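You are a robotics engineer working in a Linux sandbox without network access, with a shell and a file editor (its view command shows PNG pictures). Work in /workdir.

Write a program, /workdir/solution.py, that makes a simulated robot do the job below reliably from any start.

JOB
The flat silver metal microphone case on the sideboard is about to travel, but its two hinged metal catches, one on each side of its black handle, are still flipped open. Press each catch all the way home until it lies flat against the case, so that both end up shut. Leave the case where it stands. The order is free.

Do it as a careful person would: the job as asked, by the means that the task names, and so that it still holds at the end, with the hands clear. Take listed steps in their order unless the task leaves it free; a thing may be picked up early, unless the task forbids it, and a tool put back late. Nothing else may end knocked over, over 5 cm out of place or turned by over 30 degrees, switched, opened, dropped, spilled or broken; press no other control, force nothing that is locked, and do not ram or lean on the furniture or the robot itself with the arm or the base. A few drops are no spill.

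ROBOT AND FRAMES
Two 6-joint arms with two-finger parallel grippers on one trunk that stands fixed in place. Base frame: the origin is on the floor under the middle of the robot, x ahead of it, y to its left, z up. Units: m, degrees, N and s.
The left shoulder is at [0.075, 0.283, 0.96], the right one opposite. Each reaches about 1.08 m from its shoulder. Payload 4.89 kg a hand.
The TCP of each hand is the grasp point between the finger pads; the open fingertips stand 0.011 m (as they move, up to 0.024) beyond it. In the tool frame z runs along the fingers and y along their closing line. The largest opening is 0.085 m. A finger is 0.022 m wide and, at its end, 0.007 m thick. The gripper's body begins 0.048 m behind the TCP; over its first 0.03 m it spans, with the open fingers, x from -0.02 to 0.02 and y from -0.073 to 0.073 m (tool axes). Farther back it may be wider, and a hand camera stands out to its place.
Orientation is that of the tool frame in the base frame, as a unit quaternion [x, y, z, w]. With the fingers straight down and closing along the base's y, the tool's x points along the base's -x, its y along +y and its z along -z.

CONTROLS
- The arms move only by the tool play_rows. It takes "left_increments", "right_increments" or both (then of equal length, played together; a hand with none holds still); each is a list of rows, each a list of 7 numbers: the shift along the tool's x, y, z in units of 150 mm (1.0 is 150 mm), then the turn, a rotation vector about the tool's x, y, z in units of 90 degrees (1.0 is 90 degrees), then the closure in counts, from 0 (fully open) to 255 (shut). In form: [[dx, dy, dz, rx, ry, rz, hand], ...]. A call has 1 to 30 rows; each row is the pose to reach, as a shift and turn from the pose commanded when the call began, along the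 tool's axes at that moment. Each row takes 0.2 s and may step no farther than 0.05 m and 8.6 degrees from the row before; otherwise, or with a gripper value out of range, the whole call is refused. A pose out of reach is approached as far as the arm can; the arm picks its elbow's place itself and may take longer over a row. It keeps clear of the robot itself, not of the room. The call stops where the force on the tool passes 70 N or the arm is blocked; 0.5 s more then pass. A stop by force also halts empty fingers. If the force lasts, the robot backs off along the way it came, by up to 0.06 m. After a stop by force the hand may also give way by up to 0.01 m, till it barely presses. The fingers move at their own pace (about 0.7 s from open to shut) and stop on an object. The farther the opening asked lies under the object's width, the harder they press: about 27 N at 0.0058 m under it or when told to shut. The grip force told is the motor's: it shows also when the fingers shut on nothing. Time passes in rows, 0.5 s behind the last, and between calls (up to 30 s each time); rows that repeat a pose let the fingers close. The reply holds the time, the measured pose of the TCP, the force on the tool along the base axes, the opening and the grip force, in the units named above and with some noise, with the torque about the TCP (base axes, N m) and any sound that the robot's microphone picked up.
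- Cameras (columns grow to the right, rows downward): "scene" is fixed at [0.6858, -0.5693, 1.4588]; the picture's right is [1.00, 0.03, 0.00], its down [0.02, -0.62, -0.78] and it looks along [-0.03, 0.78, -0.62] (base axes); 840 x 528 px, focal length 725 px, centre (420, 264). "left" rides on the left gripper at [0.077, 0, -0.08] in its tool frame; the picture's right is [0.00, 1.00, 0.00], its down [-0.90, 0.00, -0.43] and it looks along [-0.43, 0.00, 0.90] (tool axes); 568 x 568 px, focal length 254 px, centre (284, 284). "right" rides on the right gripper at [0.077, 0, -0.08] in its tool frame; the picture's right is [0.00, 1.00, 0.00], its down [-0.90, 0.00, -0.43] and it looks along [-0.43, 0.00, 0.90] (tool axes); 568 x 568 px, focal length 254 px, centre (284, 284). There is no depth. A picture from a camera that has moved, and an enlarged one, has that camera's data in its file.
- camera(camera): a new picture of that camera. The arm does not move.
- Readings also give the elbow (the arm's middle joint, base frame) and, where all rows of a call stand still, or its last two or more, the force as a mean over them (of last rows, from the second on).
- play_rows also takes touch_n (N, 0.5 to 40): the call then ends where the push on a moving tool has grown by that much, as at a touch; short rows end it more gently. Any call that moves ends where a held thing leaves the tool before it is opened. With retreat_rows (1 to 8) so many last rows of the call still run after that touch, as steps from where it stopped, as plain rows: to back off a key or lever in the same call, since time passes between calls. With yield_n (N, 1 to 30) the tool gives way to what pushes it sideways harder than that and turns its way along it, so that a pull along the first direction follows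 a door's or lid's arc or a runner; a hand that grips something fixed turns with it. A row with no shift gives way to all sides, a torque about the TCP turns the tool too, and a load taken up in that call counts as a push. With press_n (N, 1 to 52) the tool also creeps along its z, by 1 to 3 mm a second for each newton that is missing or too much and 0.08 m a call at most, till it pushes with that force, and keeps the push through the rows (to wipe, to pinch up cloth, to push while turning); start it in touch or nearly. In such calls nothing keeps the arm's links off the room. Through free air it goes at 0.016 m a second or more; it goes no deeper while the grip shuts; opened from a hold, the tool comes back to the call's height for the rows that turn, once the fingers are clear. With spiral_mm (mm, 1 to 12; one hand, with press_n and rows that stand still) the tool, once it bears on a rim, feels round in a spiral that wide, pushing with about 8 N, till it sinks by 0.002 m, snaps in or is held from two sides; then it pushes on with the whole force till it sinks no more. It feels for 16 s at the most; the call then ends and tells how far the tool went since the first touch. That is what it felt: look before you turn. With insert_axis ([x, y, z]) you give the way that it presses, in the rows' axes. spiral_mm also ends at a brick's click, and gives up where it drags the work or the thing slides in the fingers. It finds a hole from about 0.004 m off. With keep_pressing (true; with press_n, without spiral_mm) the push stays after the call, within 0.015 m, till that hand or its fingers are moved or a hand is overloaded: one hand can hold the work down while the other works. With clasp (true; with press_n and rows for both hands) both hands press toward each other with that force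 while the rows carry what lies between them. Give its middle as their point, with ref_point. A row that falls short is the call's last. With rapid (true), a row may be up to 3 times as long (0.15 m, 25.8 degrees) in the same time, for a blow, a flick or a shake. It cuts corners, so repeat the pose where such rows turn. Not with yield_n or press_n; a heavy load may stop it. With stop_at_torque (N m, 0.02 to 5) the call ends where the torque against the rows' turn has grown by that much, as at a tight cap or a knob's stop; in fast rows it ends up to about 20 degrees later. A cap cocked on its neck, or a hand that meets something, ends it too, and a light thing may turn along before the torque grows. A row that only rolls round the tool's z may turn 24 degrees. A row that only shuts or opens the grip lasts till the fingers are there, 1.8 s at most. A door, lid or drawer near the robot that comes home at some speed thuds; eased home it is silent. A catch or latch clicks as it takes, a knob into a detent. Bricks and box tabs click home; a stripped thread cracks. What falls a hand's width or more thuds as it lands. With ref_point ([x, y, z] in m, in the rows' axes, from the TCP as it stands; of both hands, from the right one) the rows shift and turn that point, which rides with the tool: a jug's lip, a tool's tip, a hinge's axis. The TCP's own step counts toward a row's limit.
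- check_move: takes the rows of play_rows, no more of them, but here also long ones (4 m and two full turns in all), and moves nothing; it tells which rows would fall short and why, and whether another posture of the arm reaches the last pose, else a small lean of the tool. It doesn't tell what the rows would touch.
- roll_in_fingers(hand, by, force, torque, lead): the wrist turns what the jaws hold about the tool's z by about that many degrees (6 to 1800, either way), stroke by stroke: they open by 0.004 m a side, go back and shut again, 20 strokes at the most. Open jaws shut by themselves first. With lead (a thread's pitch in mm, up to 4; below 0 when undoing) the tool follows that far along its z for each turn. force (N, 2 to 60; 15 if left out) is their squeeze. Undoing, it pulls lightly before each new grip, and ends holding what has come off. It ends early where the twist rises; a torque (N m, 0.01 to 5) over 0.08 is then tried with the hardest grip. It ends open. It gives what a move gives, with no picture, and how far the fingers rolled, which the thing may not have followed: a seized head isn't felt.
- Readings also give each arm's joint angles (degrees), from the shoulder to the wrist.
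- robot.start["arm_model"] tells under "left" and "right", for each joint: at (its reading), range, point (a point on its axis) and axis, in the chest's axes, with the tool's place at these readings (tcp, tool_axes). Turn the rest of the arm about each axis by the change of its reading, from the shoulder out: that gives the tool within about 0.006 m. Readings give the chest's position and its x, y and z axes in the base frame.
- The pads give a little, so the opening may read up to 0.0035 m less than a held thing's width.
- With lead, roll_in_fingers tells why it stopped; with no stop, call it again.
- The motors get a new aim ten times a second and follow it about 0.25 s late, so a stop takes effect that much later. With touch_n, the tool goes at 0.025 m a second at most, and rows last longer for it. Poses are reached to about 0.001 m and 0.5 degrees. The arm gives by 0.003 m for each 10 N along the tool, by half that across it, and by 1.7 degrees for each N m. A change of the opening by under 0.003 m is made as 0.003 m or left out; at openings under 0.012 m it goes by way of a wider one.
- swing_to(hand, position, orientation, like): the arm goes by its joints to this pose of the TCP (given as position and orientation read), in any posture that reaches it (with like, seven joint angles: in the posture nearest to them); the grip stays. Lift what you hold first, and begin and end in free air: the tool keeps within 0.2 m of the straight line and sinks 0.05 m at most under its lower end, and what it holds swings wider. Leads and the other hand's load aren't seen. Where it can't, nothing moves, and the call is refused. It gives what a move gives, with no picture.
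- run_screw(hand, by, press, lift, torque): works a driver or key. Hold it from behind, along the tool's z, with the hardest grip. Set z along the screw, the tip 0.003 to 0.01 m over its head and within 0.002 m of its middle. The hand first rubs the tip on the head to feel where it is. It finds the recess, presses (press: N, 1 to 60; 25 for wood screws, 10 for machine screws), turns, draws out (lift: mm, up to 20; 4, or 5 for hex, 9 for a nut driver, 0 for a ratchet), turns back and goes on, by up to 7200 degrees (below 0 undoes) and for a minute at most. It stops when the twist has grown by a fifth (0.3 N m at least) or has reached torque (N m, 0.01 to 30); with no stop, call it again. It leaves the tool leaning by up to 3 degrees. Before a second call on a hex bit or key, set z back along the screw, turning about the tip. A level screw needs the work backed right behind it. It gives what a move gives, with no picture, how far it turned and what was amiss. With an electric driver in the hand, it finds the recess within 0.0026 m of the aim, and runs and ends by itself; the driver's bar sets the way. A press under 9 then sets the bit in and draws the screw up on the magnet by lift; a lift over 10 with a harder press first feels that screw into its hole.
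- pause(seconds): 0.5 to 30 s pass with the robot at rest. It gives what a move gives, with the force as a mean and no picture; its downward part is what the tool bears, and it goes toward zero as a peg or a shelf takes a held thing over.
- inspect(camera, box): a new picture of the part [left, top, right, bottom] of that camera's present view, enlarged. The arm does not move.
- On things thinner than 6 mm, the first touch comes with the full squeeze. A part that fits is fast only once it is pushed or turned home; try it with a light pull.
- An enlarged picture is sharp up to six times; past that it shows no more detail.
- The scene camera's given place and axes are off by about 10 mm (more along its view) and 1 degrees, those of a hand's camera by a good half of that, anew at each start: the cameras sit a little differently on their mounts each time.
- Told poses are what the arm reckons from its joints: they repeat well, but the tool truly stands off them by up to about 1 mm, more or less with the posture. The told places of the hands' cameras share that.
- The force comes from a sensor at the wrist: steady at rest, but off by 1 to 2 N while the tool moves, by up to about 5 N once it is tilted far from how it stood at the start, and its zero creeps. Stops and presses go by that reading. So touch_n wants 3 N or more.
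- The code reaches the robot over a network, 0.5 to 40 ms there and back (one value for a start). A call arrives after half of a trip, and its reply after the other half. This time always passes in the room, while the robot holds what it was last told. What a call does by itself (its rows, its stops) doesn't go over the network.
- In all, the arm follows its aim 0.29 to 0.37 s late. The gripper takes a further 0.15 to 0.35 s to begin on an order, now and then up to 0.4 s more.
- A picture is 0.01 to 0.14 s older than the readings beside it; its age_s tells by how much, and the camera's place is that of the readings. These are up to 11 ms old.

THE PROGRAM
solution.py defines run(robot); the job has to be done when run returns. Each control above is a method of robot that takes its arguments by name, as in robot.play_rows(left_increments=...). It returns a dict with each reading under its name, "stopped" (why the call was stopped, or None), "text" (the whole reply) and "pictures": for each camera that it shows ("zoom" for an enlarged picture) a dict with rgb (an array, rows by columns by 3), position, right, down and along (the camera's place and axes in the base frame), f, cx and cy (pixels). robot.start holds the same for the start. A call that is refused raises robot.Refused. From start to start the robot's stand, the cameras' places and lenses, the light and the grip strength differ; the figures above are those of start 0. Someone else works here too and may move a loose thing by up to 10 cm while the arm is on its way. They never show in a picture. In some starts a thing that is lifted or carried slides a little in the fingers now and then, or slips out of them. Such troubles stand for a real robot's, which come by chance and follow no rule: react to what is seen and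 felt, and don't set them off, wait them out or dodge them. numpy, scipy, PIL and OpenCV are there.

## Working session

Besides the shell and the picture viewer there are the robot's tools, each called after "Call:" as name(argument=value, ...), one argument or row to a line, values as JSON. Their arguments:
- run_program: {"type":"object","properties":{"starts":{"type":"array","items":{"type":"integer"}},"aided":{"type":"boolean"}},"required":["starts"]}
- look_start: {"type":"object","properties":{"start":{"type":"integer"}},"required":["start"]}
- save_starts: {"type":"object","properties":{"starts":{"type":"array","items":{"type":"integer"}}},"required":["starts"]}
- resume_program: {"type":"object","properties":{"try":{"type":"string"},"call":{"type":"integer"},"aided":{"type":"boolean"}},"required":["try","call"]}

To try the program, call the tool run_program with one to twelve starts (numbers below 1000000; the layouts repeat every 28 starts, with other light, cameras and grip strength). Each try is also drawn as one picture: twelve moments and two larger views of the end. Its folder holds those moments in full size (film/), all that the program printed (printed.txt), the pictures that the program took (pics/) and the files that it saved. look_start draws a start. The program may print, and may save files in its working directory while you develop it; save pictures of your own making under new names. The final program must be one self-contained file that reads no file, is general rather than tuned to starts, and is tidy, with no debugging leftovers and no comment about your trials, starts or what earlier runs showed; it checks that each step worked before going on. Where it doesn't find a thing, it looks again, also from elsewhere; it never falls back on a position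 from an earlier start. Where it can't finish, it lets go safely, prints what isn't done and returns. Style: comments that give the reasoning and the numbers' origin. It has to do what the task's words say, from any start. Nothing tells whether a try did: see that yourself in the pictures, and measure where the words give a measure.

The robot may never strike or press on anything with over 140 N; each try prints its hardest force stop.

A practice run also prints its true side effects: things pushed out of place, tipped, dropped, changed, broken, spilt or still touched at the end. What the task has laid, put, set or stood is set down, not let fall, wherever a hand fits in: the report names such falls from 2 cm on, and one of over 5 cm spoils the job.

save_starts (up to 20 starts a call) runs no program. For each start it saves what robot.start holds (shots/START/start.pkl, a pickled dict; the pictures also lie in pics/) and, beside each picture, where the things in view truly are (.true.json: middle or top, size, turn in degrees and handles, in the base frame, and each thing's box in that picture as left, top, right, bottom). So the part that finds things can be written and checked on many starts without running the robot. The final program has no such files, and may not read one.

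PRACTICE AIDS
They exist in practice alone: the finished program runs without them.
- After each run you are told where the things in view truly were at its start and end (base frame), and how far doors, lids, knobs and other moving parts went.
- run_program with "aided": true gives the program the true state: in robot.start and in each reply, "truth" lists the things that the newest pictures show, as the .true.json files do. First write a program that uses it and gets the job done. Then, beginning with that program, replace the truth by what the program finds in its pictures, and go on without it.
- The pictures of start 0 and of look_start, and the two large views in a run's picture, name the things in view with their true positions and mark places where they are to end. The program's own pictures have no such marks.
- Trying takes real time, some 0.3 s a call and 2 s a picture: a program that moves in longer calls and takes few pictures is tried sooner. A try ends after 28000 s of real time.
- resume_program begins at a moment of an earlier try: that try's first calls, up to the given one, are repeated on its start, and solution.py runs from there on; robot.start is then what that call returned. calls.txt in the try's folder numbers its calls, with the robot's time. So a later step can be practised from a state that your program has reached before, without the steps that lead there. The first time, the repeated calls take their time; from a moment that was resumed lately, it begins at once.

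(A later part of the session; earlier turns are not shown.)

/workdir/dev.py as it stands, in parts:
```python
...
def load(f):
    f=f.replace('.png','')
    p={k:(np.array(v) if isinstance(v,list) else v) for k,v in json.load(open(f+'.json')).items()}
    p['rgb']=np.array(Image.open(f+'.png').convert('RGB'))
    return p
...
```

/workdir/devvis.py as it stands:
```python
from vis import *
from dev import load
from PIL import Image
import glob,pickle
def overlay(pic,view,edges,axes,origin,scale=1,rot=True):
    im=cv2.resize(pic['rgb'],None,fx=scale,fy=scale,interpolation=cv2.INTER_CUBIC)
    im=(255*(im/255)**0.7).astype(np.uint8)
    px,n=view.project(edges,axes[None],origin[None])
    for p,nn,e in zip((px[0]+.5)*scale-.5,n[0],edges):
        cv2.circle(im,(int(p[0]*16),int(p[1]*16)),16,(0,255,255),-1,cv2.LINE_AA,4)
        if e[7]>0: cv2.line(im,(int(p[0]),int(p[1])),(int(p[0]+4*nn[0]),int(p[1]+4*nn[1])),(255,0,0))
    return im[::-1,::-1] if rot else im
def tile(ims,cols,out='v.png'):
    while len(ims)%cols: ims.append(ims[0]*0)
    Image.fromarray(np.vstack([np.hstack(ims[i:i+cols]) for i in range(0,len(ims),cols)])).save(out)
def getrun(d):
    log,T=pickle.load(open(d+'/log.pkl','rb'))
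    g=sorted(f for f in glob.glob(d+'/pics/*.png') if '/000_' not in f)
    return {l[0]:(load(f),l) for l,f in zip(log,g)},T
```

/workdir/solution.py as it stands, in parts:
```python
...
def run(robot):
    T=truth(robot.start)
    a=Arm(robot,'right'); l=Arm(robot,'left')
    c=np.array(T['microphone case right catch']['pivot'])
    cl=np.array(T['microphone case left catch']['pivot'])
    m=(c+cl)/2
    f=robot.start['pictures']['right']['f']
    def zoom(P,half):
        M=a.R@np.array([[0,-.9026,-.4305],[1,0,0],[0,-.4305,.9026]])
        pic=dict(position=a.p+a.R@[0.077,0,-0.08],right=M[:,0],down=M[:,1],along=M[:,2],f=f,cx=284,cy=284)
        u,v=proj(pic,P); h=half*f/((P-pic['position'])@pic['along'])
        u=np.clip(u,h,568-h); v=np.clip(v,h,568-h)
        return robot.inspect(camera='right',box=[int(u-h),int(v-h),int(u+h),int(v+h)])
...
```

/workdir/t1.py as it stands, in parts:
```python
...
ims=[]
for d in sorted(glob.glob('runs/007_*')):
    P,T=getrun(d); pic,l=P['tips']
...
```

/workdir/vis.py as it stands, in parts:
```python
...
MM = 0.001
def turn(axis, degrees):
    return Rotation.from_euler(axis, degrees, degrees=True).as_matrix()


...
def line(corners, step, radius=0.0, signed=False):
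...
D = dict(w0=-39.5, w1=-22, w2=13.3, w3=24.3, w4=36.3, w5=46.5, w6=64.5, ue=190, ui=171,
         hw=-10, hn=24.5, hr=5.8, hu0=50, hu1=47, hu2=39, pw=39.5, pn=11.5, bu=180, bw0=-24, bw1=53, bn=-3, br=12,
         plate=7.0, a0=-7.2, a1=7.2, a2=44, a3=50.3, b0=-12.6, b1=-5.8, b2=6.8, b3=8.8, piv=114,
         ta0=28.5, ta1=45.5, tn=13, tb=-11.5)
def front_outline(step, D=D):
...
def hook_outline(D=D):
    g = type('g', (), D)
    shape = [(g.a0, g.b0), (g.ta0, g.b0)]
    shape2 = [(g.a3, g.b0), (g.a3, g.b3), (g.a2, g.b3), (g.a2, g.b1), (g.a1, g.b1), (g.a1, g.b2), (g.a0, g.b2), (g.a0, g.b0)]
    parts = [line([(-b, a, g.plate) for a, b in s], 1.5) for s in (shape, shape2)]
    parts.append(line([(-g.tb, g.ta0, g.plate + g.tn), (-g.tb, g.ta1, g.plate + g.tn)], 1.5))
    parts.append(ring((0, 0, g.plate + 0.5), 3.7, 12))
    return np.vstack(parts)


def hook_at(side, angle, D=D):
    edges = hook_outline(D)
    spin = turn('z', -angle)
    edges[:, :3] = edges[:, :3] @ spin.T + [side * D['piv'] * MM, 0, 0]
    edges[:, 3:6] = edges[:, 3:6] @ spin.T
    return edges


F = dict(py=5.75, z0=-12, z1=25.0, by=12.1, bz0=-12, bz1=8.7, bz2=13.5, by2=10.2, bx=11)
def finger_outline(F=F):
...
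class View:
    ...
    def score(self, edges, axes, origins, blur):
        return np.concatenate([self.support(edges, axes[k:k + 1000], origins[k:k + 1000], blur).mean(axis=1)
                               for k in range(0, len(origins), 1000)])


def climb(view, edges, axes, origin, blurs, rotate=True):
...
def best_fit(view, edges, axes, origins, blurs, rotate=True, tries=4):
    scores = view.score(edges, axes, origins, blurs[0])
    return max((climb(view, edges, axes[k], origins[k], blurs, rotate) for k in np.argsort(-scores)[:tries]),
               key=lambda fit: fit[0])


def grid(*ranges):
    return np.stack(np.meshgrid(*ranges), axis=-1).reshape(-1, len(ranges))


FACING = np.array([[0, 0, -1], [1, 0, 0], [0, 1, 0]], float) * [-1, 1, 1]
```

View /workdir/v.png

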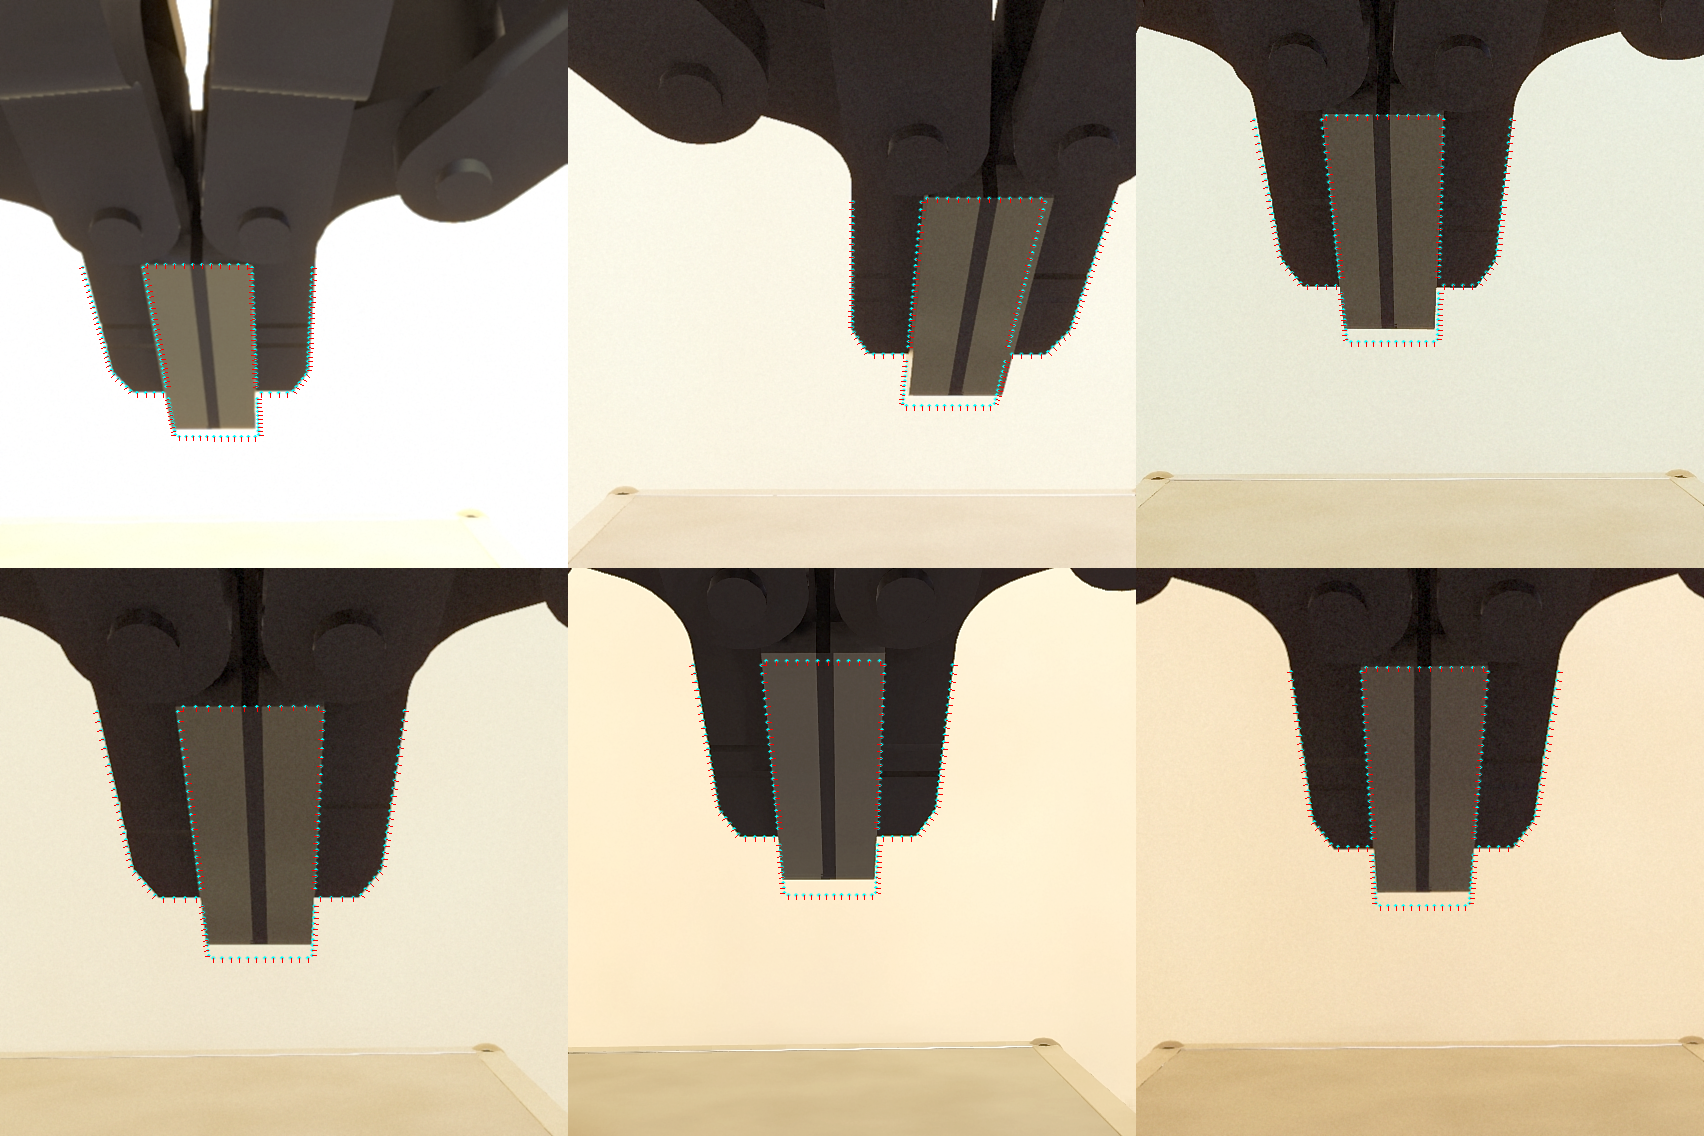

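```bash
cd /workdir; sed -i 's/(-b, a, g.plate)/(b, a, g.plate)/; s/(-g.tb, g.ta0/(g.tb, g.ta0/; s/(-g.tb, g.ta1/(g.tb, g.ta1/; s/turn(.z., -angle)/turn("z", angle)/; s/^FACING.*/FACING = np.array([[0, 0, -1], [-1, 0, 0], [0, 1, 0]], float)/' vis.py
cat > t2.py <<'E'
from devvis import *
import time,copy
runs=[]
def truepose(T,D):
    r=np.array(T['microphone case right catch']['pivot']); l=np.array(T['microphone case left catch']['pivot'])
    A=turn('y',1.75)@turn('x',-0.3)@FACING
    return A,(r+l)/2-A[:,2]*D['plate']*MM
def model(D,ang,step=3):
    return np.vstack([front_outline(step,D),hook_at(1,ang[0],D),hook_at(-1,ang[1],D)])
for d in sorted(glob.glob('runs/007_*')):
    P,T=getrun(d); pic,l=P['tips']
    v=View(pic); E=finger_outline(dict(F,z1=22))
    R=Rotation.from_quat(l[4]).as_matrix(); p=np.array(l[3])
    sh=grid(np.arange(-20,21,1.),np.arange(-20,21,1.),np.arange(-18,19,6.))*MM
    s,_,o=best_fit(v,E[::2],np.repeat(R[None],len(sh),0),p+sh@v.axes,(6,3,1.5),False)
    off=v.axes@(p-o)
    A,O=truepose(T,D)
    views=[]
    for tag,ang in (('front',(70,70)),('right open',(70,70)),('left open',(0,70)),('right shut',(0,70)),('left shut',(0,0)),('front2',(0,0))):
        v=View(P[tag][0],off)
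        sh=grid(*[np.arange(-8,9,1.5)]*3)*MM
        s,a,o=best_fit(v,model(D,ang),np.repeat(A[None],len(sh),0),O+sh,(2,1))
        views.append([v,ang,a,o,P[tag][0]])
    runs.append((d,views,A,O,off))
steps=dict.fromkeys(D,1.5); steps.pop('piv'); steps.pop('plate')
for it in range(4):
    for k in steps:
        c=np.arange(-5,6)*(0.4 if it<2 else 0.15)*(3 if k in('bn','pn','tn') else 1); sc=[]
        for dx in c:
            D2=dict(D); D2[k]+=dx; M={a:model(D2,a) for a in((70,70),(0,70),(0,0))}
            sc.append(sum(v.score(M[ang],a[None],o[None],1)[0] for _,views,*_ in runs for v,ang,a,o,_ in views))
        D[k]=round(float(D[k]+c[np.argmax(sc)]),2)
    tot=0
    for _,views,*_ in runs:
        for w in views:
            s,w[2],w[3]=climb(w[0],model(D,w[1]),w[2],w[3],(1,)); tot+=s
    print(tot/36,D)
ims=[]
for d,views,A,O,off in runs:
    print(d,np.round(off*1000,1))
    for i,(v,ang,a,o,pic) in enumerate(views):
        side=[0,1,-1,1,-1,0][i]; q=np.array([side*0.114,0,0.007])
        print('   ',np.round(A.T@(o+a@q-O-A@q)*1000,1),np.round(Rotation.from_matrix(A.T@a).as_rotvec(degrees=True),2))
for r in runs[:2]:
  for v,ang,a,o,pic in [r[1][k] for k in (0,1,4)]: ims.append(overlay(pic,v,model(D,ang),a,o,1.15))
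tile(ims,3)
pickle.dump(D,open('D.pkl','wb'))
E
time python3 t2.py
```

```text
0.13950758390080845 {'w0': -39.5, 'w1': -22.0, 'w2': 13.3, 'w3': 25.9, 'w4': 36.7, 'w5': 46.9, 'w6': 64.9, 'ue': 190.0, 'ui': 171.4, 'hw': -10.0, 'hn': 24.5, 'hr': 5.0, 'hu0': 51.6, 'hu1': 47.0, 'hu2': 40.2, 'pw': 39.1, 'pn': 10.3, 'bu': 180.4, 'bw0': -24.0, 'bw1': 53.0, 'bn': -3.0, 'br': 12.0, 'plate': 7.0, 'a0': -7.6, 'a1': 6.0, 'a2': 43.6, 'a3': 49.5, 'b0': -12.6, 'b1': -5.8, 'b2': 5.2, 'b3': 8.8, 'piv': 114, 'ta0': 28.5, 'ta1': 43.9, 'tn': 13.0, 'tb': -11.5}
0.14141576313936696 {'w0': -39.5, 'w1': -22.0, 'w2': 13.3, 'w3': 26.3, 'w4': 36.7, 'w5': 46.9, 'w6': 64.9, 'ue': 190.0, 'ui': 171.4, 'hw': -10.0, 'hn': 24.5, 'hr': 5.0, 'hu0': 51.2, 'hu1': 47.0, 'hu2': 40.2, 'pw': 38.7, 'pn': 9.1, 'bu': 180.8, 'bw0': -24.4, 'bw1': 53.0, 'bn': -3.0, 'br': 12.0, 'plate': 7.0, 'a0': -7.6, 'a1': 5.6, 'a2': 43.6, 'a3': 49.5, 'b0': -12.6, 'b1': -5.8, 'b2': 5.2, 'b3': 8.8, 'piv': 114, 'ta0': 28.5, 'ta1': 42.3, 'tn': 13.0, 'tb': -11.5}
0.14484587330079385 {'w0': -39.5, 'w1': -22.0, 'w2': 13.45, 'w3': 26.15, 'w4': 36.7, 'w5': 47.05, 'w6': 65.05, 'ue': 190.0, 'ui': 171.55, 'hw': -10.0, 'hn': 24.5, 'hr': 5.15, 'hu0': 51.35, 'hu1': 46.85, 'hu2': 40.35, 'pw': 38.55, 'pn': 9.1, 'bu': 180.8, 'bw0': -24.4, 'bw1': 53.0, 'bn': -3.0, 'br': 12.0, 'plate': 7.0, 'a0': -7.75, 'a1': 5.6, 'a2': 43.75, 'a3': 49.5, 'b0': -12.75, 'b1': -5.8, 'b2': 5.2, 'b3': 8.8, 'piv': 114, 'ta0': 28.5, 'ta1': 42.45, 'tn': 13.0, 'tb': -11.65}
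0.1462097825014571 {'w0': -39.5, 'w1': -22.0, 'w2': 13.45, 'w3': 26.15, 'w4': 36.7, 'w5': 47.2, 'w6': 65.2, 'ue': 190.0, 'ui': 171.55, 'hw': -10.0, 'hn': 24.5, 'hr': 5.15, 'hu0': 51.2, 'hu1': 46.7, 'hu2': 41.1, 'pw': 38.55, 'pn': 9.1, 'bu': 180.8, 'bw0': -24.4, 'bw1': 53.0, 'bn': -3.0, 'br': 12.0, 'plate': 7.0, 'a0': -7.75, 'a1': 5.6, 'a2': 43.75, 'a3': 49.5, 'b0': -12.9, 'b1': -5.8, 'b2': 5.2, 'b3': 8.8, 'piv': 114, 'ta0': 28.5, 'ta1': 42.6, 'tn': 13.0, 'tb': -11.8}
runs/007_start0 [ -7.6   5.1 -14.9]
    [-2.5  0.3  2.1] [0.01 0.69 0.3 ]
    [-0.7  1.5  2.5] [ 0.97  1.21 -0.  ]
    [0.2 2.  5.7] [1.83 0.3  0.48]
    [0.3 1.3 1.8] [0.54 1.05 0.27]
    [0.5 1.9 5. ] [1.56 0.89 0.33]
    [-0.2 -0.4  2.1] [0.42 1.44 0.16]
runs/007_start1 [12.3  1.7 -2.9]
    [0.1 0.6 1.9] [ 0.09 -0.42 -0.03]
    [0.3 1.2 2.9] [ 1.52 -0.14 -0.27]
    [0.5 1.5 4.4] [ 1.77 -0.66 -0.11]
    [0.8 1.4 2.9] [ 1.46 -0.34 -0.16]
    [0.8 1.7 5.4] [ 1.66 -0.98  0.18]
    [2.  0.2 1.4] [-0.07  0.23 -0.18]
runs/007_start12 [-3.7 -6.  -3.5]
    [-2.7  1.5  1.1] [ 0.69  0.25 -0.36]
    [-2.   1.8  1.6] [ 2.01  0.9  -0.62]
    [-0.9  1.8  4.2] [ 2.25  0.41 -0.45]
    [-0.5  1.5  0.7] [ 1.45  0.83 -0.46]
    [0.1 1.7 5. ] [ 2.27  0.51 -0.33]
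    [0.  1.1 1.1] [ 0.71  1.02 -0.43]
runs/007_start2 [-1.3  1.4 12.5]
    [-0.7  2.1  0.7] [1.12 0.03 0.06]
    [-0.2  2.   2. ] [ 2.31  0.41 -0.14]
    [-0.2  1.6  3.2] [ 2.47 -0.15 -0.09]
    [0.6 1.7 0.8] [ 1.6   0.34 -0.01]
    [0.  1.7 2.9] [1.99 0.2  0.05]
    [0.6 1.5 0.2] [ 1.    0.52 -0.12]
runs/007_start5 [-2.1 -8.2 -3.4]
    [-1.4  1.2  1.3] [0.08 0.56 0.19]
    [-0.4  2.1  2.3] [1.94 0.73 0.13]
    [0.  2.  3.6] [1.95 0.52 0.19]
    [0.4 1.9 1.6] [1.37 0.24 0.43]
    [0.5 1.9 3.6] [1.59 0.83 0.22]
    [0.2 0.6 0.9] [0.26 1.05 0.14]
runs/007_start7 [ 0.4 -6.   0.7]
    [-0.2  2.5  0.4] [0.74 0.01 0.37]
    [0.1 2.5 1.2] [2.01 0.48 0.15]
    [0.2 2.8 3.2] [ 2.34 -0.23  0.35]
    [0.9 2.4 1.2] [ 1.88 -0.33  0.52]
    [1.  2.8 3.7] [ 2.4  -0.04  0.42]
    [1.3 2.  0.4] [0.83 0.49 0.26]
real	1m12.145s
user	1m36.169s
sys	0m1.511s
```

View /workdir/v.png

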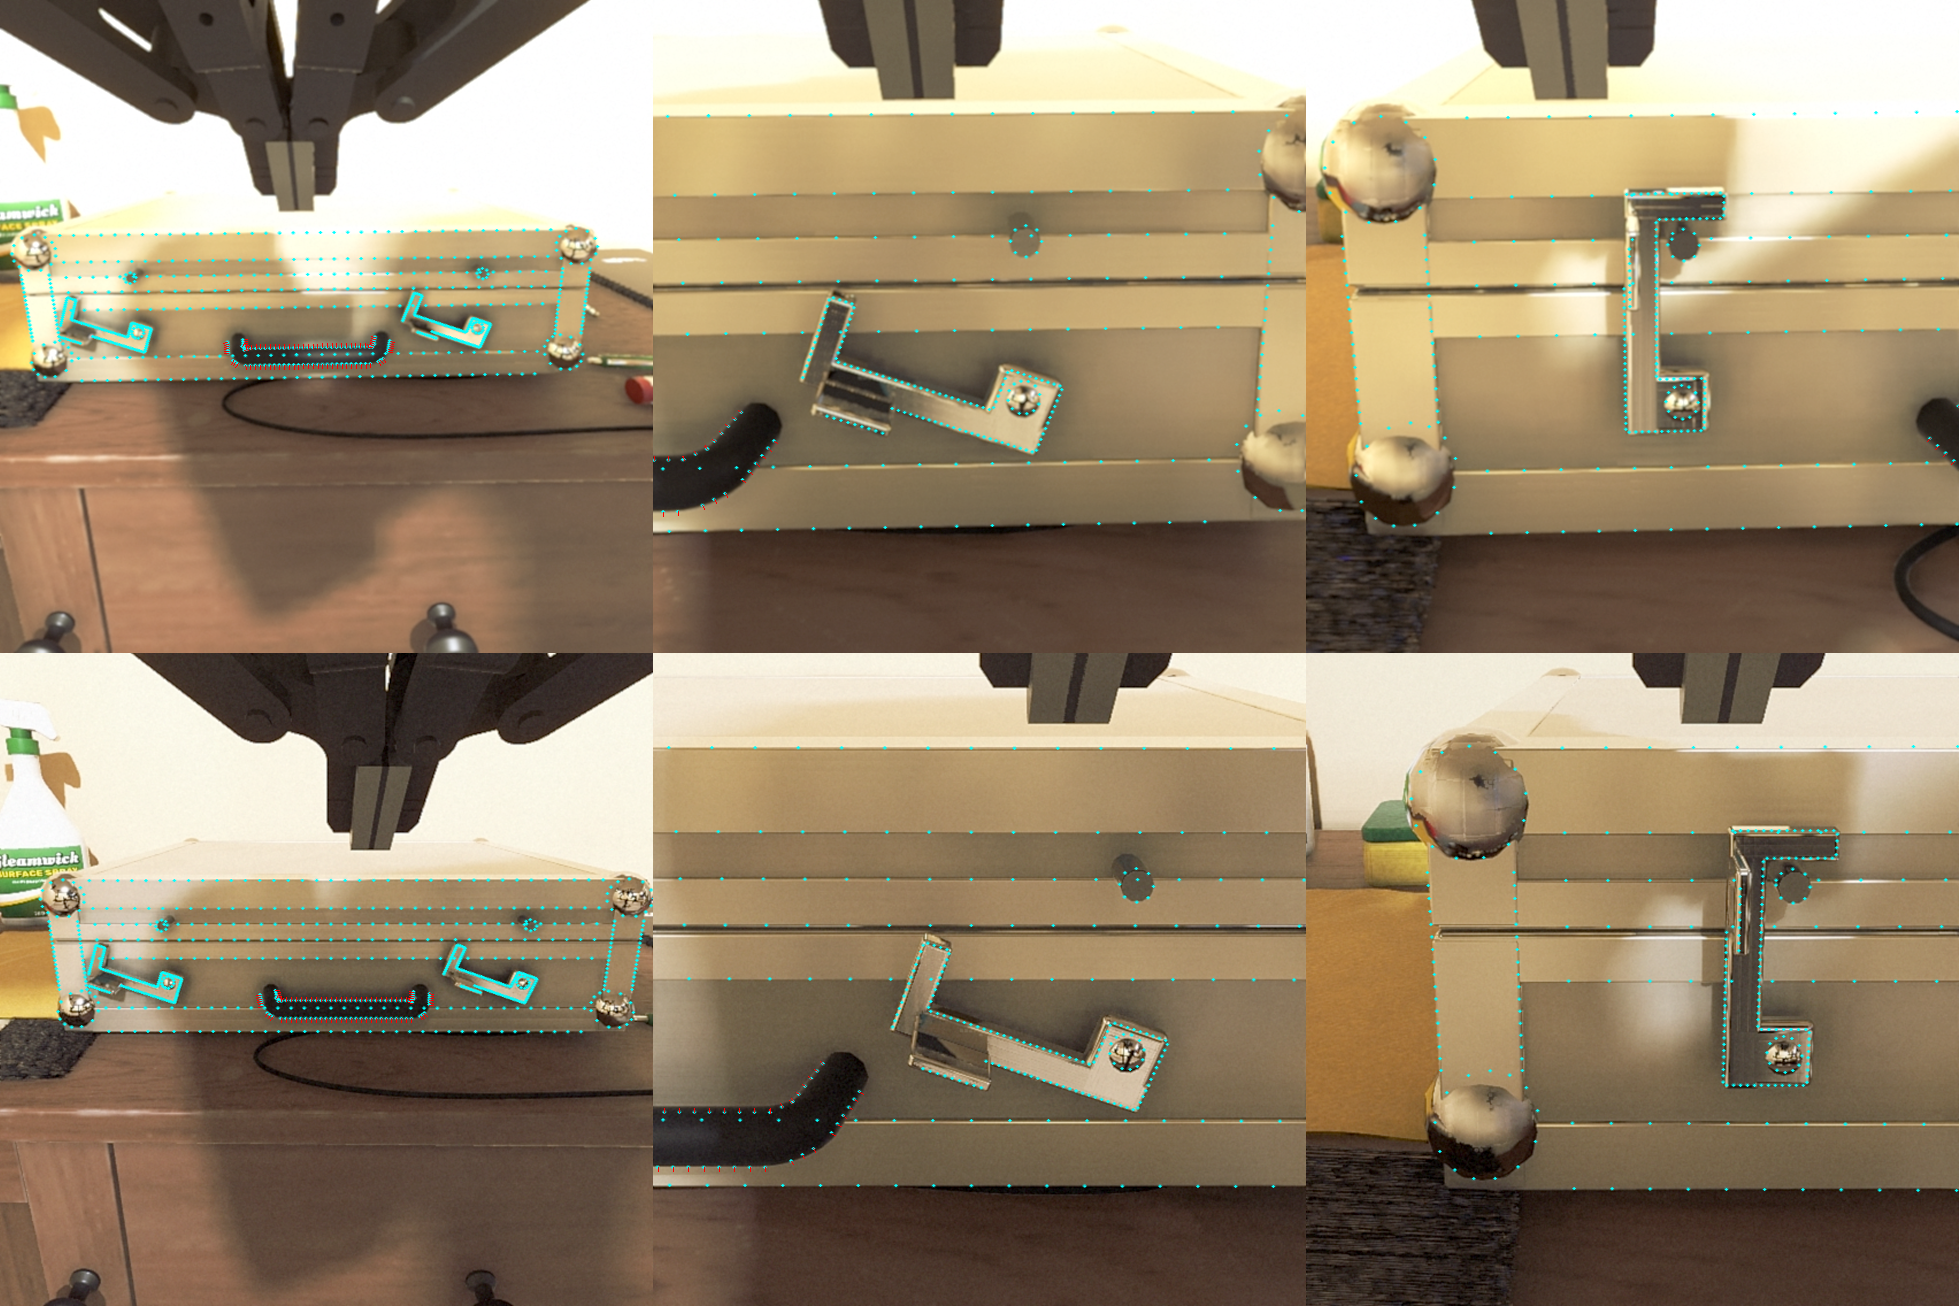

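```bash
cd /workdir; cat > t3.py <<'E'
from devvis import *
import time,copy
D.update(pickle.load(open('D.pkl','rb')))
D.update(a1=6.5,b2=6.0,ta1=45,w3=25.3)
def truepose(T,D):
    r=np.array(T['microphone case right catch']['pivot']); l=np.array(T['microphone case left catch']['pivot'])
    A=turn('y',1.75)@turn('x',-0.3)@FACING
    return A,(r+l)/2-A[:,2]*D['plate']*MM
def model(D,ang,step=3):
    return np.vstack([front_outline(step,D),hook_at(1,ang[0],D),hook_at(-1,ang[1],D)])
data=[getrun(d) for d in sorted(glob.glob('runs/007_*'))]
# finger dims
F.update(z1=22,bx=7.5,by=12.7,by2=10.7,bz0=-8,bz1=13.4,bz2=18.5)
def finger_outline(F=F):
    g = type('g', (), F)
    half = [(g.bx, g.by, g.bz0), (g.bx, g.by, g.bz1), (g.bx, g.by2, g.bz2), (g.bx, 7, g.bz2)]
    mirror = [(x, -y, z) for x, y, z in half[::-1]]
    tip = [(11, g.py, 15), (11, g.py, g.z1), (11, -g.py, g.z1), (11, -g.py, 15)]
    pad = [(11, g.py, 12), (11, g.py, g.z0), (11, -g.py, g.z0), (11, -g.py, 12)]
    return np.vstack([line(way[::-1], 1.0, signed=True) for way in (half, mirror, tip, pad)])
fv=[]
for P,T in data:
    pic,l=P['tips']; v=View(pic); R=Rotation.from_quat(l[4]).as_matrix(); p=np.array(l[3])
    sh=grid(np.arange(-20,21,1.),np.arange(-20,21,1.),np.arange(-18,19,6.))*MM
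    s,_,o=best_fit(v,finger_outline()[::2],np.repeat(R[None],len(sh),0),p+sh@v.axes,(6,3,1.5),False)
    fv.append([v,R,o,p,pic])
for it in range(4):
    for k in ('py','z1','by','by2','bz1','bz2'):
        c=np.arange(-6,7)*0.1
        sc=[sum(v.score(finger_outline(dict(F,**{k:F[k]+dx})),R[None],o[None],1.5)[0] for v,R,o,*_ in fv) for dx in c]
        F[k]=round(float(F[k]+c[np.argmax(sc)]),2)
    ss=[]
    for w in fv: s,_,w[2]=climb(w[0],finger_outline(),w[1],w[2],(1.5,),False); ss.append(round(s,2))
    print(ss,F)
tile([overlay(pic,v,finger_outline(),R,o) for v,R,o,p,pic in fv],3,'v2.png')
runs=[]
for (P,T),(v,R,o,p,_) in zip(data,fv):
    off=v.axes@(p-o); A,O=truepose(T,D); views=[]
    for tag,ang in (('front',(70,70)),('right open',(70,70)),('left open',(0,70)),('right shut',(0,70)),('left shut',(0,0)),('front2',(0,0))):
        v=View(P[tag][0],off)
        sh=grid(*[np.arange(-8,9,1.5)]*3)*MM
        s,a,o=best_fit(v,model(D,ang),np.repeat(A[None],len(sh),0),O+sh,(2,1))
        views.append([v,ang,a,o,P[tag][0]])
    runs.append(('',views,A,O,off))
def tie():
    tot=0
    for _,views,*_ in runs:
        for i in (0,5):
            w=views[i]; s,w[2],w[3]=climb(w[0],model(D,w[1]),w[2],w[3],(1,)); tot+=s
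        for i in (1,2,3,4):
            w=views[i]; ref=views[0 if i==1 else 5]; w[2]=ref[2]; o=ref[3]
            for rr in (np.arange(-3,3.1,.3),np.arange(-.3,.31,.06)):
                sh=o+grid(rr,rr)@ref[2][:,:2].T*MM
                sc=w[0].score(model(D,w[1]),np.repeat(w[2][None],len(sh),0),sh,1.5); o=sh[np.argmax(sc)]
            w[3]=o; tot+=sc.max()
    return tot/36
keys=[k for k in D if k not in('piv','ta0','ta1')]
for it in range(6):
    print(tie(),D)
    for k in keys:
        c=np.arange(-5,6)*(0.3 if it<3 else 0.12)*(3 if k in('bn','pn','tn') else 1); sc=[]
        for dx in c:
            D2=dict(D); D2[k]+=dx; M={a:model(D2,a) for a in((70,70),(0,70),(0,0))}
            sc.append(sum(v.score(M[ang],a[None],o[None],1.5 if v.f>500 else 1)[0] for _,views,*_ in runs for v,ang,a,o,_ in views))
        D[k]=round(float(D[k]+c[np.argmax(sc)]),2)
print(tie(),D)
ims=[]
for d,views,A,O,off in runs:
    print(d,np.round(off*1000,1))
    for i,(v,ang,a,o,pic) in enumerate(views):
        side=[0,1,-1,1,-1,0][i]; q=np.array([side*0.114,0,0.007])
        s,a2,o2=climb(v,model(D,ang),a,o,(2,1))
        s,a3,o3=climb(v,model(D,ang),a,o,(2,1),False)
        print('   ',*[str(np.round(A.T@(o+a@q-O-A@q)*1000,1))+str(np.round(Rotation.from_matrix(A.T@a).as_rotvec(degrees=True),1)) for a,o in((a,o),(a2,o2),(a3,o3))])
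for r in runs[:2]:
  for v,ang,a,o,pic in [r[1][k] for k in (2,1,4)]: ims.append(overlay(pic,v,model(D,ang),a,o,1.15))
tile(ims,3)
pickle.dump((D,F),open('D2.pkl','wb'))
E
time python3 t3.py
```

```text
[np.float64(0.4), np.float64(0.39), np.float64(0.39), np.float64(0.45), np.float64(0.43), np.float64(0.47)] {'py': 5.75, 'z0': -12, 'z1': 22.2, 'by': 12.7, 'bz0': -8, 'bz1': 13.4, 'bz2': 18.5, 'by2': 10.6, 'bx': 7.5}
[np.float64(0.4), np.float64(0.39), np.float64(0.39), np.float64(0.45), np.float64(0.43), np.float64(0.47)] {'py': 5.75, 'z0': -12, 'z1': 22.2, 'by': 12.7, 'bz0': -8, 'bz1': 13.4, 'bz2': 18.5, 'by2': 10.6, 'bx': 7.5}
[np.float64(0.4), np.float64(0.39), np.float64(0.39), np.float64(0.45), np.float64(0.43), np.float64(0.47)] {'py': 5.75, 'z0': -12, 'z1': 22.2, 'by': 12.7, 'bz0': -8, 'bz1': 13.4, 'bz2': 18.5, 'by2': 10.6, 'bx': 7.5}
[np.float64(0.4), np.float64(0.39), np.float64(0.39), np.float64(0.45), np.float64(0.43), np.float64(0.47)] {'py': 5.75, 'z0': -12, 'z1': 22.2, 'by': 12.7, 'bz0': -8, 'bz1': 13.4, 'bz2': 18.5, 'by2': 10.6, 'bx': 7.5}
0.1470880842301374 {'w0': -39.5, 'w1': -22.0, 'w2': 13.45, 'w3': 25.3, 'w4': 36.7, 'w5': 47.2, 'w6': 65.2, 'ue': 190.0, 'ui': 171.55, 'hw': -10.0, 'hn': 24.5, 'hr': 5.15, 'hu0': 51.2, 'hu1': 46.7, 'hu2': 41.1, 'pw': 38.55, 'pn': 9.1, 'bu': 180.8, 'bw0': -24.4, 'bw1': 53.0, 'bn': -3.0, 'br': 12.0, 'plate': 7.0, 'a0': -7.75, 'a1': 6.5, 'a2': 43.75, 'a3': 49.5, 'b0': -12.9, 'b1': -5.8, 'b2': 6.0, 'b3': 8.8, 'piv': 114, 'ta0': 28.5, 'ta1': 45, 'tn': 13.0, 'tb': -11.8}
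0.15287366541698322 {'w0': -39.5, 'w1': -22.0, 'w2': 13.45, 'w3': 26.2, 'w4': 36.7, 'w5': 47.2, 'w6': 65.5, 'ue': 190.3, 'ui': 171.85, 'hw': -10.0, 'hn': 24.5, 'hr': 5.15, 'hu0': 50.9, 'hu1': 46.7, 'hu2': 41.4, 'pw': 38.25, 'pn': 9.1, 'bu': 180.8, 'bw0': -24.1, 'bw1': 53.3, 'bn': -3.0, 'br': 12.0, 'plate': 7.3, 'a0': -7.75, 'a1': 6.5, 'a2': 43.75, 'a3': 49.5, 'b0': -12.9, 'b1': -5.8, 'b2': 6.0, 'b3': 8.8, 'piv': 114, 'ta0': 28.5, 'ta1': 45, 'tn': 10.3, 'tb': -12.1}
0.15424038093937223 {'w0': -39.5, 'w1': -22.0, 'w2': 13.45, 'w3': 26.2, 'w4': 37.0, 'w5': 47.5, 'w6': 65.5, 'ue': 190.3, 'ui': 171.85, 'hw': -10.0, 'hn': 24.5, 'hr': 5.15, 'hu0': 50.9, 'hu1': 46.7, 'hu2': 41.4, 'pw': 38.25, 'pn': 9.1, 'bu': 181.1, 'bw0': -24.1, 'bw1': 53.3, 'bn': -3.0, 'br': 12.0, 'plate': 7.3, 'a0': -7.75, 'a1': 6.5, 'a2': 43.75, 'a3': 49.5, 'b0': -12.9, 'b1': -5.8, 'b2': 6.0, 'b3': 8.8, 'piv': 114, 'ta0': 28.5, 'ta1': 45, 'tn': 9.4, 'tb': -12.4}
0.15488923794126322 {'w0': -39.5, 'w1': -22.0, 'w2': 13.45, 'w3': 26.2, 'w4': 37.0, 'w5': 47.5, 'w6': 65.5, 'ue': 190.3, 'ui': 171.85, 'hw': -10.0, 'hn': 24.5, 'hr': 5.15, 'hu0': 50.9, 'hu1': 46.7, 'hu2': 41.4, 'pw': 38.55, 'pn': 10.0, 'bu': 181.1, 'bw0': -24.1, 'bw1': 53.3, 'bn': -3.0, 'br': 12.0, 'plate': 7.3, 'a0': -7.75, 'a1': 6.8, 'a2': 44.05, 'a3': 49.8, 'b0': -12.9, 'b1': -5.8, 'b2': 6.0, 'b3': 8.8, 'piv': 114, 'ta0': 28.5, 'ta1': 45, 'tn': 9.4, 'tb': -12.4}
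0.15701708113161963 {'w0': -39.38, 'w1': -22.0, 'w2': 13.57, 'w3': 26.32, 'w4': 37.0, 'w5': 47.5, 'w6': 65.74, 'ue': 190.54, 'ui': 171.97, 'hw': -10.0, 'hn': 24.5, 'hr': 5.27, 'hu0': 50.78, 'hu1': 46.58, 'hu2': 41.4, 'pw': 38.79, 'pn': 10.36, 'bu': 181.1, 'bw0': -24.1, 'bw1': 53.3, 'bn': -3.0, 'br': 11.88, 'plate': 7.42, 'a0': -7.63, 'a1': 6.8, 'a2': 44.05, 'a3': 49.8, 'b0': -12.78, 'b1': -5.8, 'b2': 6.0, 'b3': 8.8, 'piv': 114, 'ta0': 28.5, 'ta1': 45, 'tn': 9.04, 'tb': -12.52}
0.1578139358845628 {'w0': -39.38, 'w1': -22.0, 'w2': 13.57, 'w3': 26.32, 'w4': 37.0, 'w5': 47.62, 'w6': 65.86, 'ue': 190.66, 'ui': 172.09, 'hw': -10.0, 'hn': 24.5, 'hr': 5.27, 'hu0': 50.78, 'hu1': 46.46, 'hu2': 41.4, 'pw': 38.91, 'pn': 10.36, 'bu': 181.22, 'bw0': -24.22, 'bw1': 53.42, 'bn': -3.0, 'br': 11.88, 'plate': 7.54, 'a0': -7.51, 'a1': 6.92, 'a2': 44.17, 'a3': 49.92, 'b0': -12.78, 'b1': -5.8, 'b2': 6.0, 'b3': 8.8, 'piv': 114, 'ta0': 28.5, 'ta1': 45, 'tn': 9.04, 'tb': -12.52}
0.15816986569118946 {'w0': -39.38, 'w1': -22.0, 'w2': 13.69, 'w3': 26.44, 'w4': 37.12, 'w5': 47.62, 'w6': 65.86, 'ue': 190.66, 'ui': 172.21, 'hw': -10.0, 'hn': 24.5, 'hr': 5.27, 'hu0': 50.78, 'hu1': 46.34, 'hu2': 41.4, 'pw': 39.03, 'pn': 10.72, 'bu': 181.22, 'bw0': -24.22, 'bw1': 53.42, 'bn': -3.0, 'br': 11.88, 'plate': 7.66, 'a0': -7.39, 'a1': 6.92, 'a2': 44.29, 'a3': 50.04, 'b0': -12.78, 'b1': -5.8, 'b2': 6.0, 'b3': 8.8, 'piv': 114, 'ta0': 28.5, 'ta1': 45, 'tn': 8.68, 'tb': -12.52}
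 [ -7.8   5.2 -14.9]
    [-1.8 -0.2  0.9][0.1 0.9 0.2] [-1.8 -0.2  0.9][0.1 0.9 0.2] [-1.8 -0.2  0.9][0.1 0.9 0.2]
    [-0.7 -0.  -1. ][0.1 0.9 0.2] [-0.4  0.6  0.5][0.3 1.  0.1] [-0.7  0.5  0.2][0.1 0.9 0.2]
    [0.7 1.3 3.9][0.6 1.3 0.2] [0.1 0.2 1.5][0.1 1.4 0.1] [0.2 0.4 1.8][0.6 1.3 0.2]
    [ 0.4 -0.3 -1.4][0.6 1.3 0.2] [0.4 0.5 0.5][0.4 1.2 0.2] [0.4 0.6 0.7][0.6 1.3 0.2]
    [0.9 1.3 3.9][0.6 1.3 0.2] [0.9 1.  3.3][1.1 1.2 0.2] [0.8 0.8 2.8][0.6 1.3 0.2]
    [-0.4 -0.8  1.3][0.6 1.3 0.2] [-0.4 -0.9  1.2][0.6 1.3 0.2] [-0.4 -0.9  1.2][0.6 1.3 0.2]
 [12.8  1.9 -1.9]
    [ 0.3 -0.  -0.1][ 0.1 -0.2 -0.2] [ 0.3 -0.1 -0.2][ 0.1 -0.1 -0.2] [ 0.3 -0.1 -0.3][ 0.1 -0.2 -0.2]
    [0.2 0.4 0.2][ 0.1 -0.2 -0.2] [ 0.2  0.1 -0.7][ 0.3  0.1 -0.3] [ 0.2  0.  -0.8][ 0.1 -0.2 -0.2]
    [0.3 0.  0. ][ 0.3  0.2 -0.2] [0.3 0.1 0.1][ 0.2  0.3 -0.3] [0.3 0.2 0.2][ 0.3  0.2 -0.2]
    [ 0.6  0.2 -0.9][ 0.3  0.2 -0.2] [ 0.5  0.3 -0.5][ 0.6  0.  -0.2] [ 0.6  0.3 -0.8][ 0.3  0.2 -0.2]
    [ 0.8 -0.5  0. ][ 0.3  0.2 -0.2] [0.7 0.  0.8][ 0.3  0.5 -0.3] [0.7 0.2 1.1][ 0.3  0.2 -0.2]
    [ 1.5 -0.4 -0.4][ 0.3  0.2 -0.2] [ 1.5 -0.4 -0.4][ 0.4  0.2 -0.2] [ 1.5 -0.4 -0.4][ 0.3  0.2 -0.2]
 [-3.8 -6.1 -3.8]
    [-2.2  0.8  0.3][ 0.7  0.4 -0.4] [-2.1  0.8  0.4][ 0.7  0.5 -0.4] [-2.2  0.8  0.4][ 0.7  0.4 -0.4]
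    [-1.8  0.6 -0.5][ 0.7  0.4 -0.4] [-1.7  0.9 -0.2][ 0.9  0.8 -0.5] [-1.8  0.8 -0.2][ 0.7  0.4 -0.4]
    [-0.5  1.   2.7][ 0.8  1.  -0.4] [-0.8  0.5  1.5][ 0.8  1.1 -0.6] [-0.7  0.7  1.8][ 0.8  1.  -0.4]
    [-0.3  0.4 -1.3][ 0.8  1.  -0.4] [-0.5  0.7 -0.3][ 1.   0.8 -0.5] [-0.4  0.7 -0.4][ 0.8  1.  -0.4]
    [0.4 0.5 2.7][ 0.8  1.  -0.4] [0.4 0.6 3. ][ 1.1  1.3 -0.5] [0.4 0.6 3. ][ 0.8  1.  -0.4]
    [0.  0.5 0.7][ 0.8  1.  -0.4] [0.  0.5 0.7][ 0.8  1.  -0.4] [0.  0.5 0.7][ 0.8  1.  -0.4]
 [-1.3  1.5 13. ]
    [-0.1  1.5 -0.8][ 1.1  0.3 -0. ] [-0.   1.5 -0.8][ 1.1  0.3 -0. ] [-0.1  1.5 -0.8][ 1.1  0.3 -0. ]
    [-0.   0.6 -1.3][ 1.1  0.3 -0. ] [-0.1  1.  -0.4][ 1.4  0.3 -0.1] [-0.1  0.9 -0.7][ 1.1  0.3 -0. ]
    [-0.   0.3 -0.1][ 1.   0.5 -0.1] [0.  0.6 0.4][1.3 0.3 0.1] [-0.   0.4  0.2][ 1.   0.5 -0.1]
    [ 0.6  0.4 -1.9][ 1.   0.5 -0.1] [ 0.5  1.1 -0. ][ 1.8 -0.1  0.1] [ 0.6  0.7 -1.2][ 1.   0.5 -0.1]
    [ 0.3  0.3 -0.1][ 1.   0.5 -0.1] [0.5 1.1 1.7][1.9 0.1 0.2] [0.3 0.7 0.7][ 1.   0.5 -0.1]
    [ 0.5  0.9 -1. ][ 1.   0.5 -0.1] [ 0.5  0.9 -1. ][ 1.   0.5 -0.1] [ 0.5  0.9 -1. ][ 1.   0.5 -0.1]
 [-2.1 -8.4 -2.9]
    [-0.8  0.2 -0.2][0.  0.8 0.1] [-0.7  0.2 -0.2][0.  0.8 0.1] [-0.8  0.3 -0.2][0.  0.8 0.1]
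    [-0.3  0.3 -1.8][0.  0.8 0.1] [-0.3  0.7 -1.1][0.4 1.1 0.1] [-0.3  0.6 -1.2][0.  0.8 0.1]
    [0.5 1.1 1.8][0.4 1.  0.1] [0.2 0.5 0.3][ 0.5  1.3 -0. ] [0.2 0.7 0.5][0.4 1.  0.1]
    [ 0.6  0.1 -2.4][0.4 1.  0.1] [ 0.6  0.7 -0.5][0.7 0.4 0.4] [ 0.5  0.6 -1. ][0.4 1.  0.1]
    [0.8 0.8 1.8][0.4 1.  0.1] [0.8 0.6 1.1][0.7 1.4 0.1] [0.7 0.7 1.3][0.4 1.  0.1]
    [ 0.2 -0.2 -0.3][0.4 1.  0.1] [ 0.2 -0.3 -0.4][0.3 1.1 0.1] [ 0.2 -0.3 -0.4][0.4 1.  0.1]
 [ 0.4 -6.2  0.6]
    [ 0.3  1.8 -0.6][0.7 0.2 0.3] [ 0.4  1.8 -0.7][0.7 0.3 0.3] [ 0.3  1.8 -0.6][0.7 0.2 0.3]
    [ 0.2  1.4 -1.1][0.7 0.2 0.3] [ 0.1  1.5 -0.8][1.  0.5 0.2] [ 0.1  1.5 -1. ][0.7 0.2 0.3]
    [0.5 1.6 0.6][1.1 0.4 0.3] [0.4 1.5 0.1][0.8 0.7 0.1] [0.4 1.6 0.5][1.1 0.4 0.3]
    [ 1.1  1.2 -1.2][1.1 0.4 0.3] [ 1.   1.4 -0.7][1.1 0.4 0.3] [ 0.9  1.4 -0.7][1.1 0.4 0.3]
    [1.2 1.3 0.6][1.1 0.4 0.3] [1.1 1.7 1.3][1.1 0.6 0.3] [1.1 1.7 1.4][1.1 0.4 0.3]
    [ 1.1  1.3 -0.3][1.1 0.4 0.3] [ 1.1  1.3 -0.3][1.1 0.4 0.3] [ 1.1  1.3 -0.3][1.1 0.4 0.3]
real	1m45.175s
user	2m10.565s
sys	0m2.342s
```

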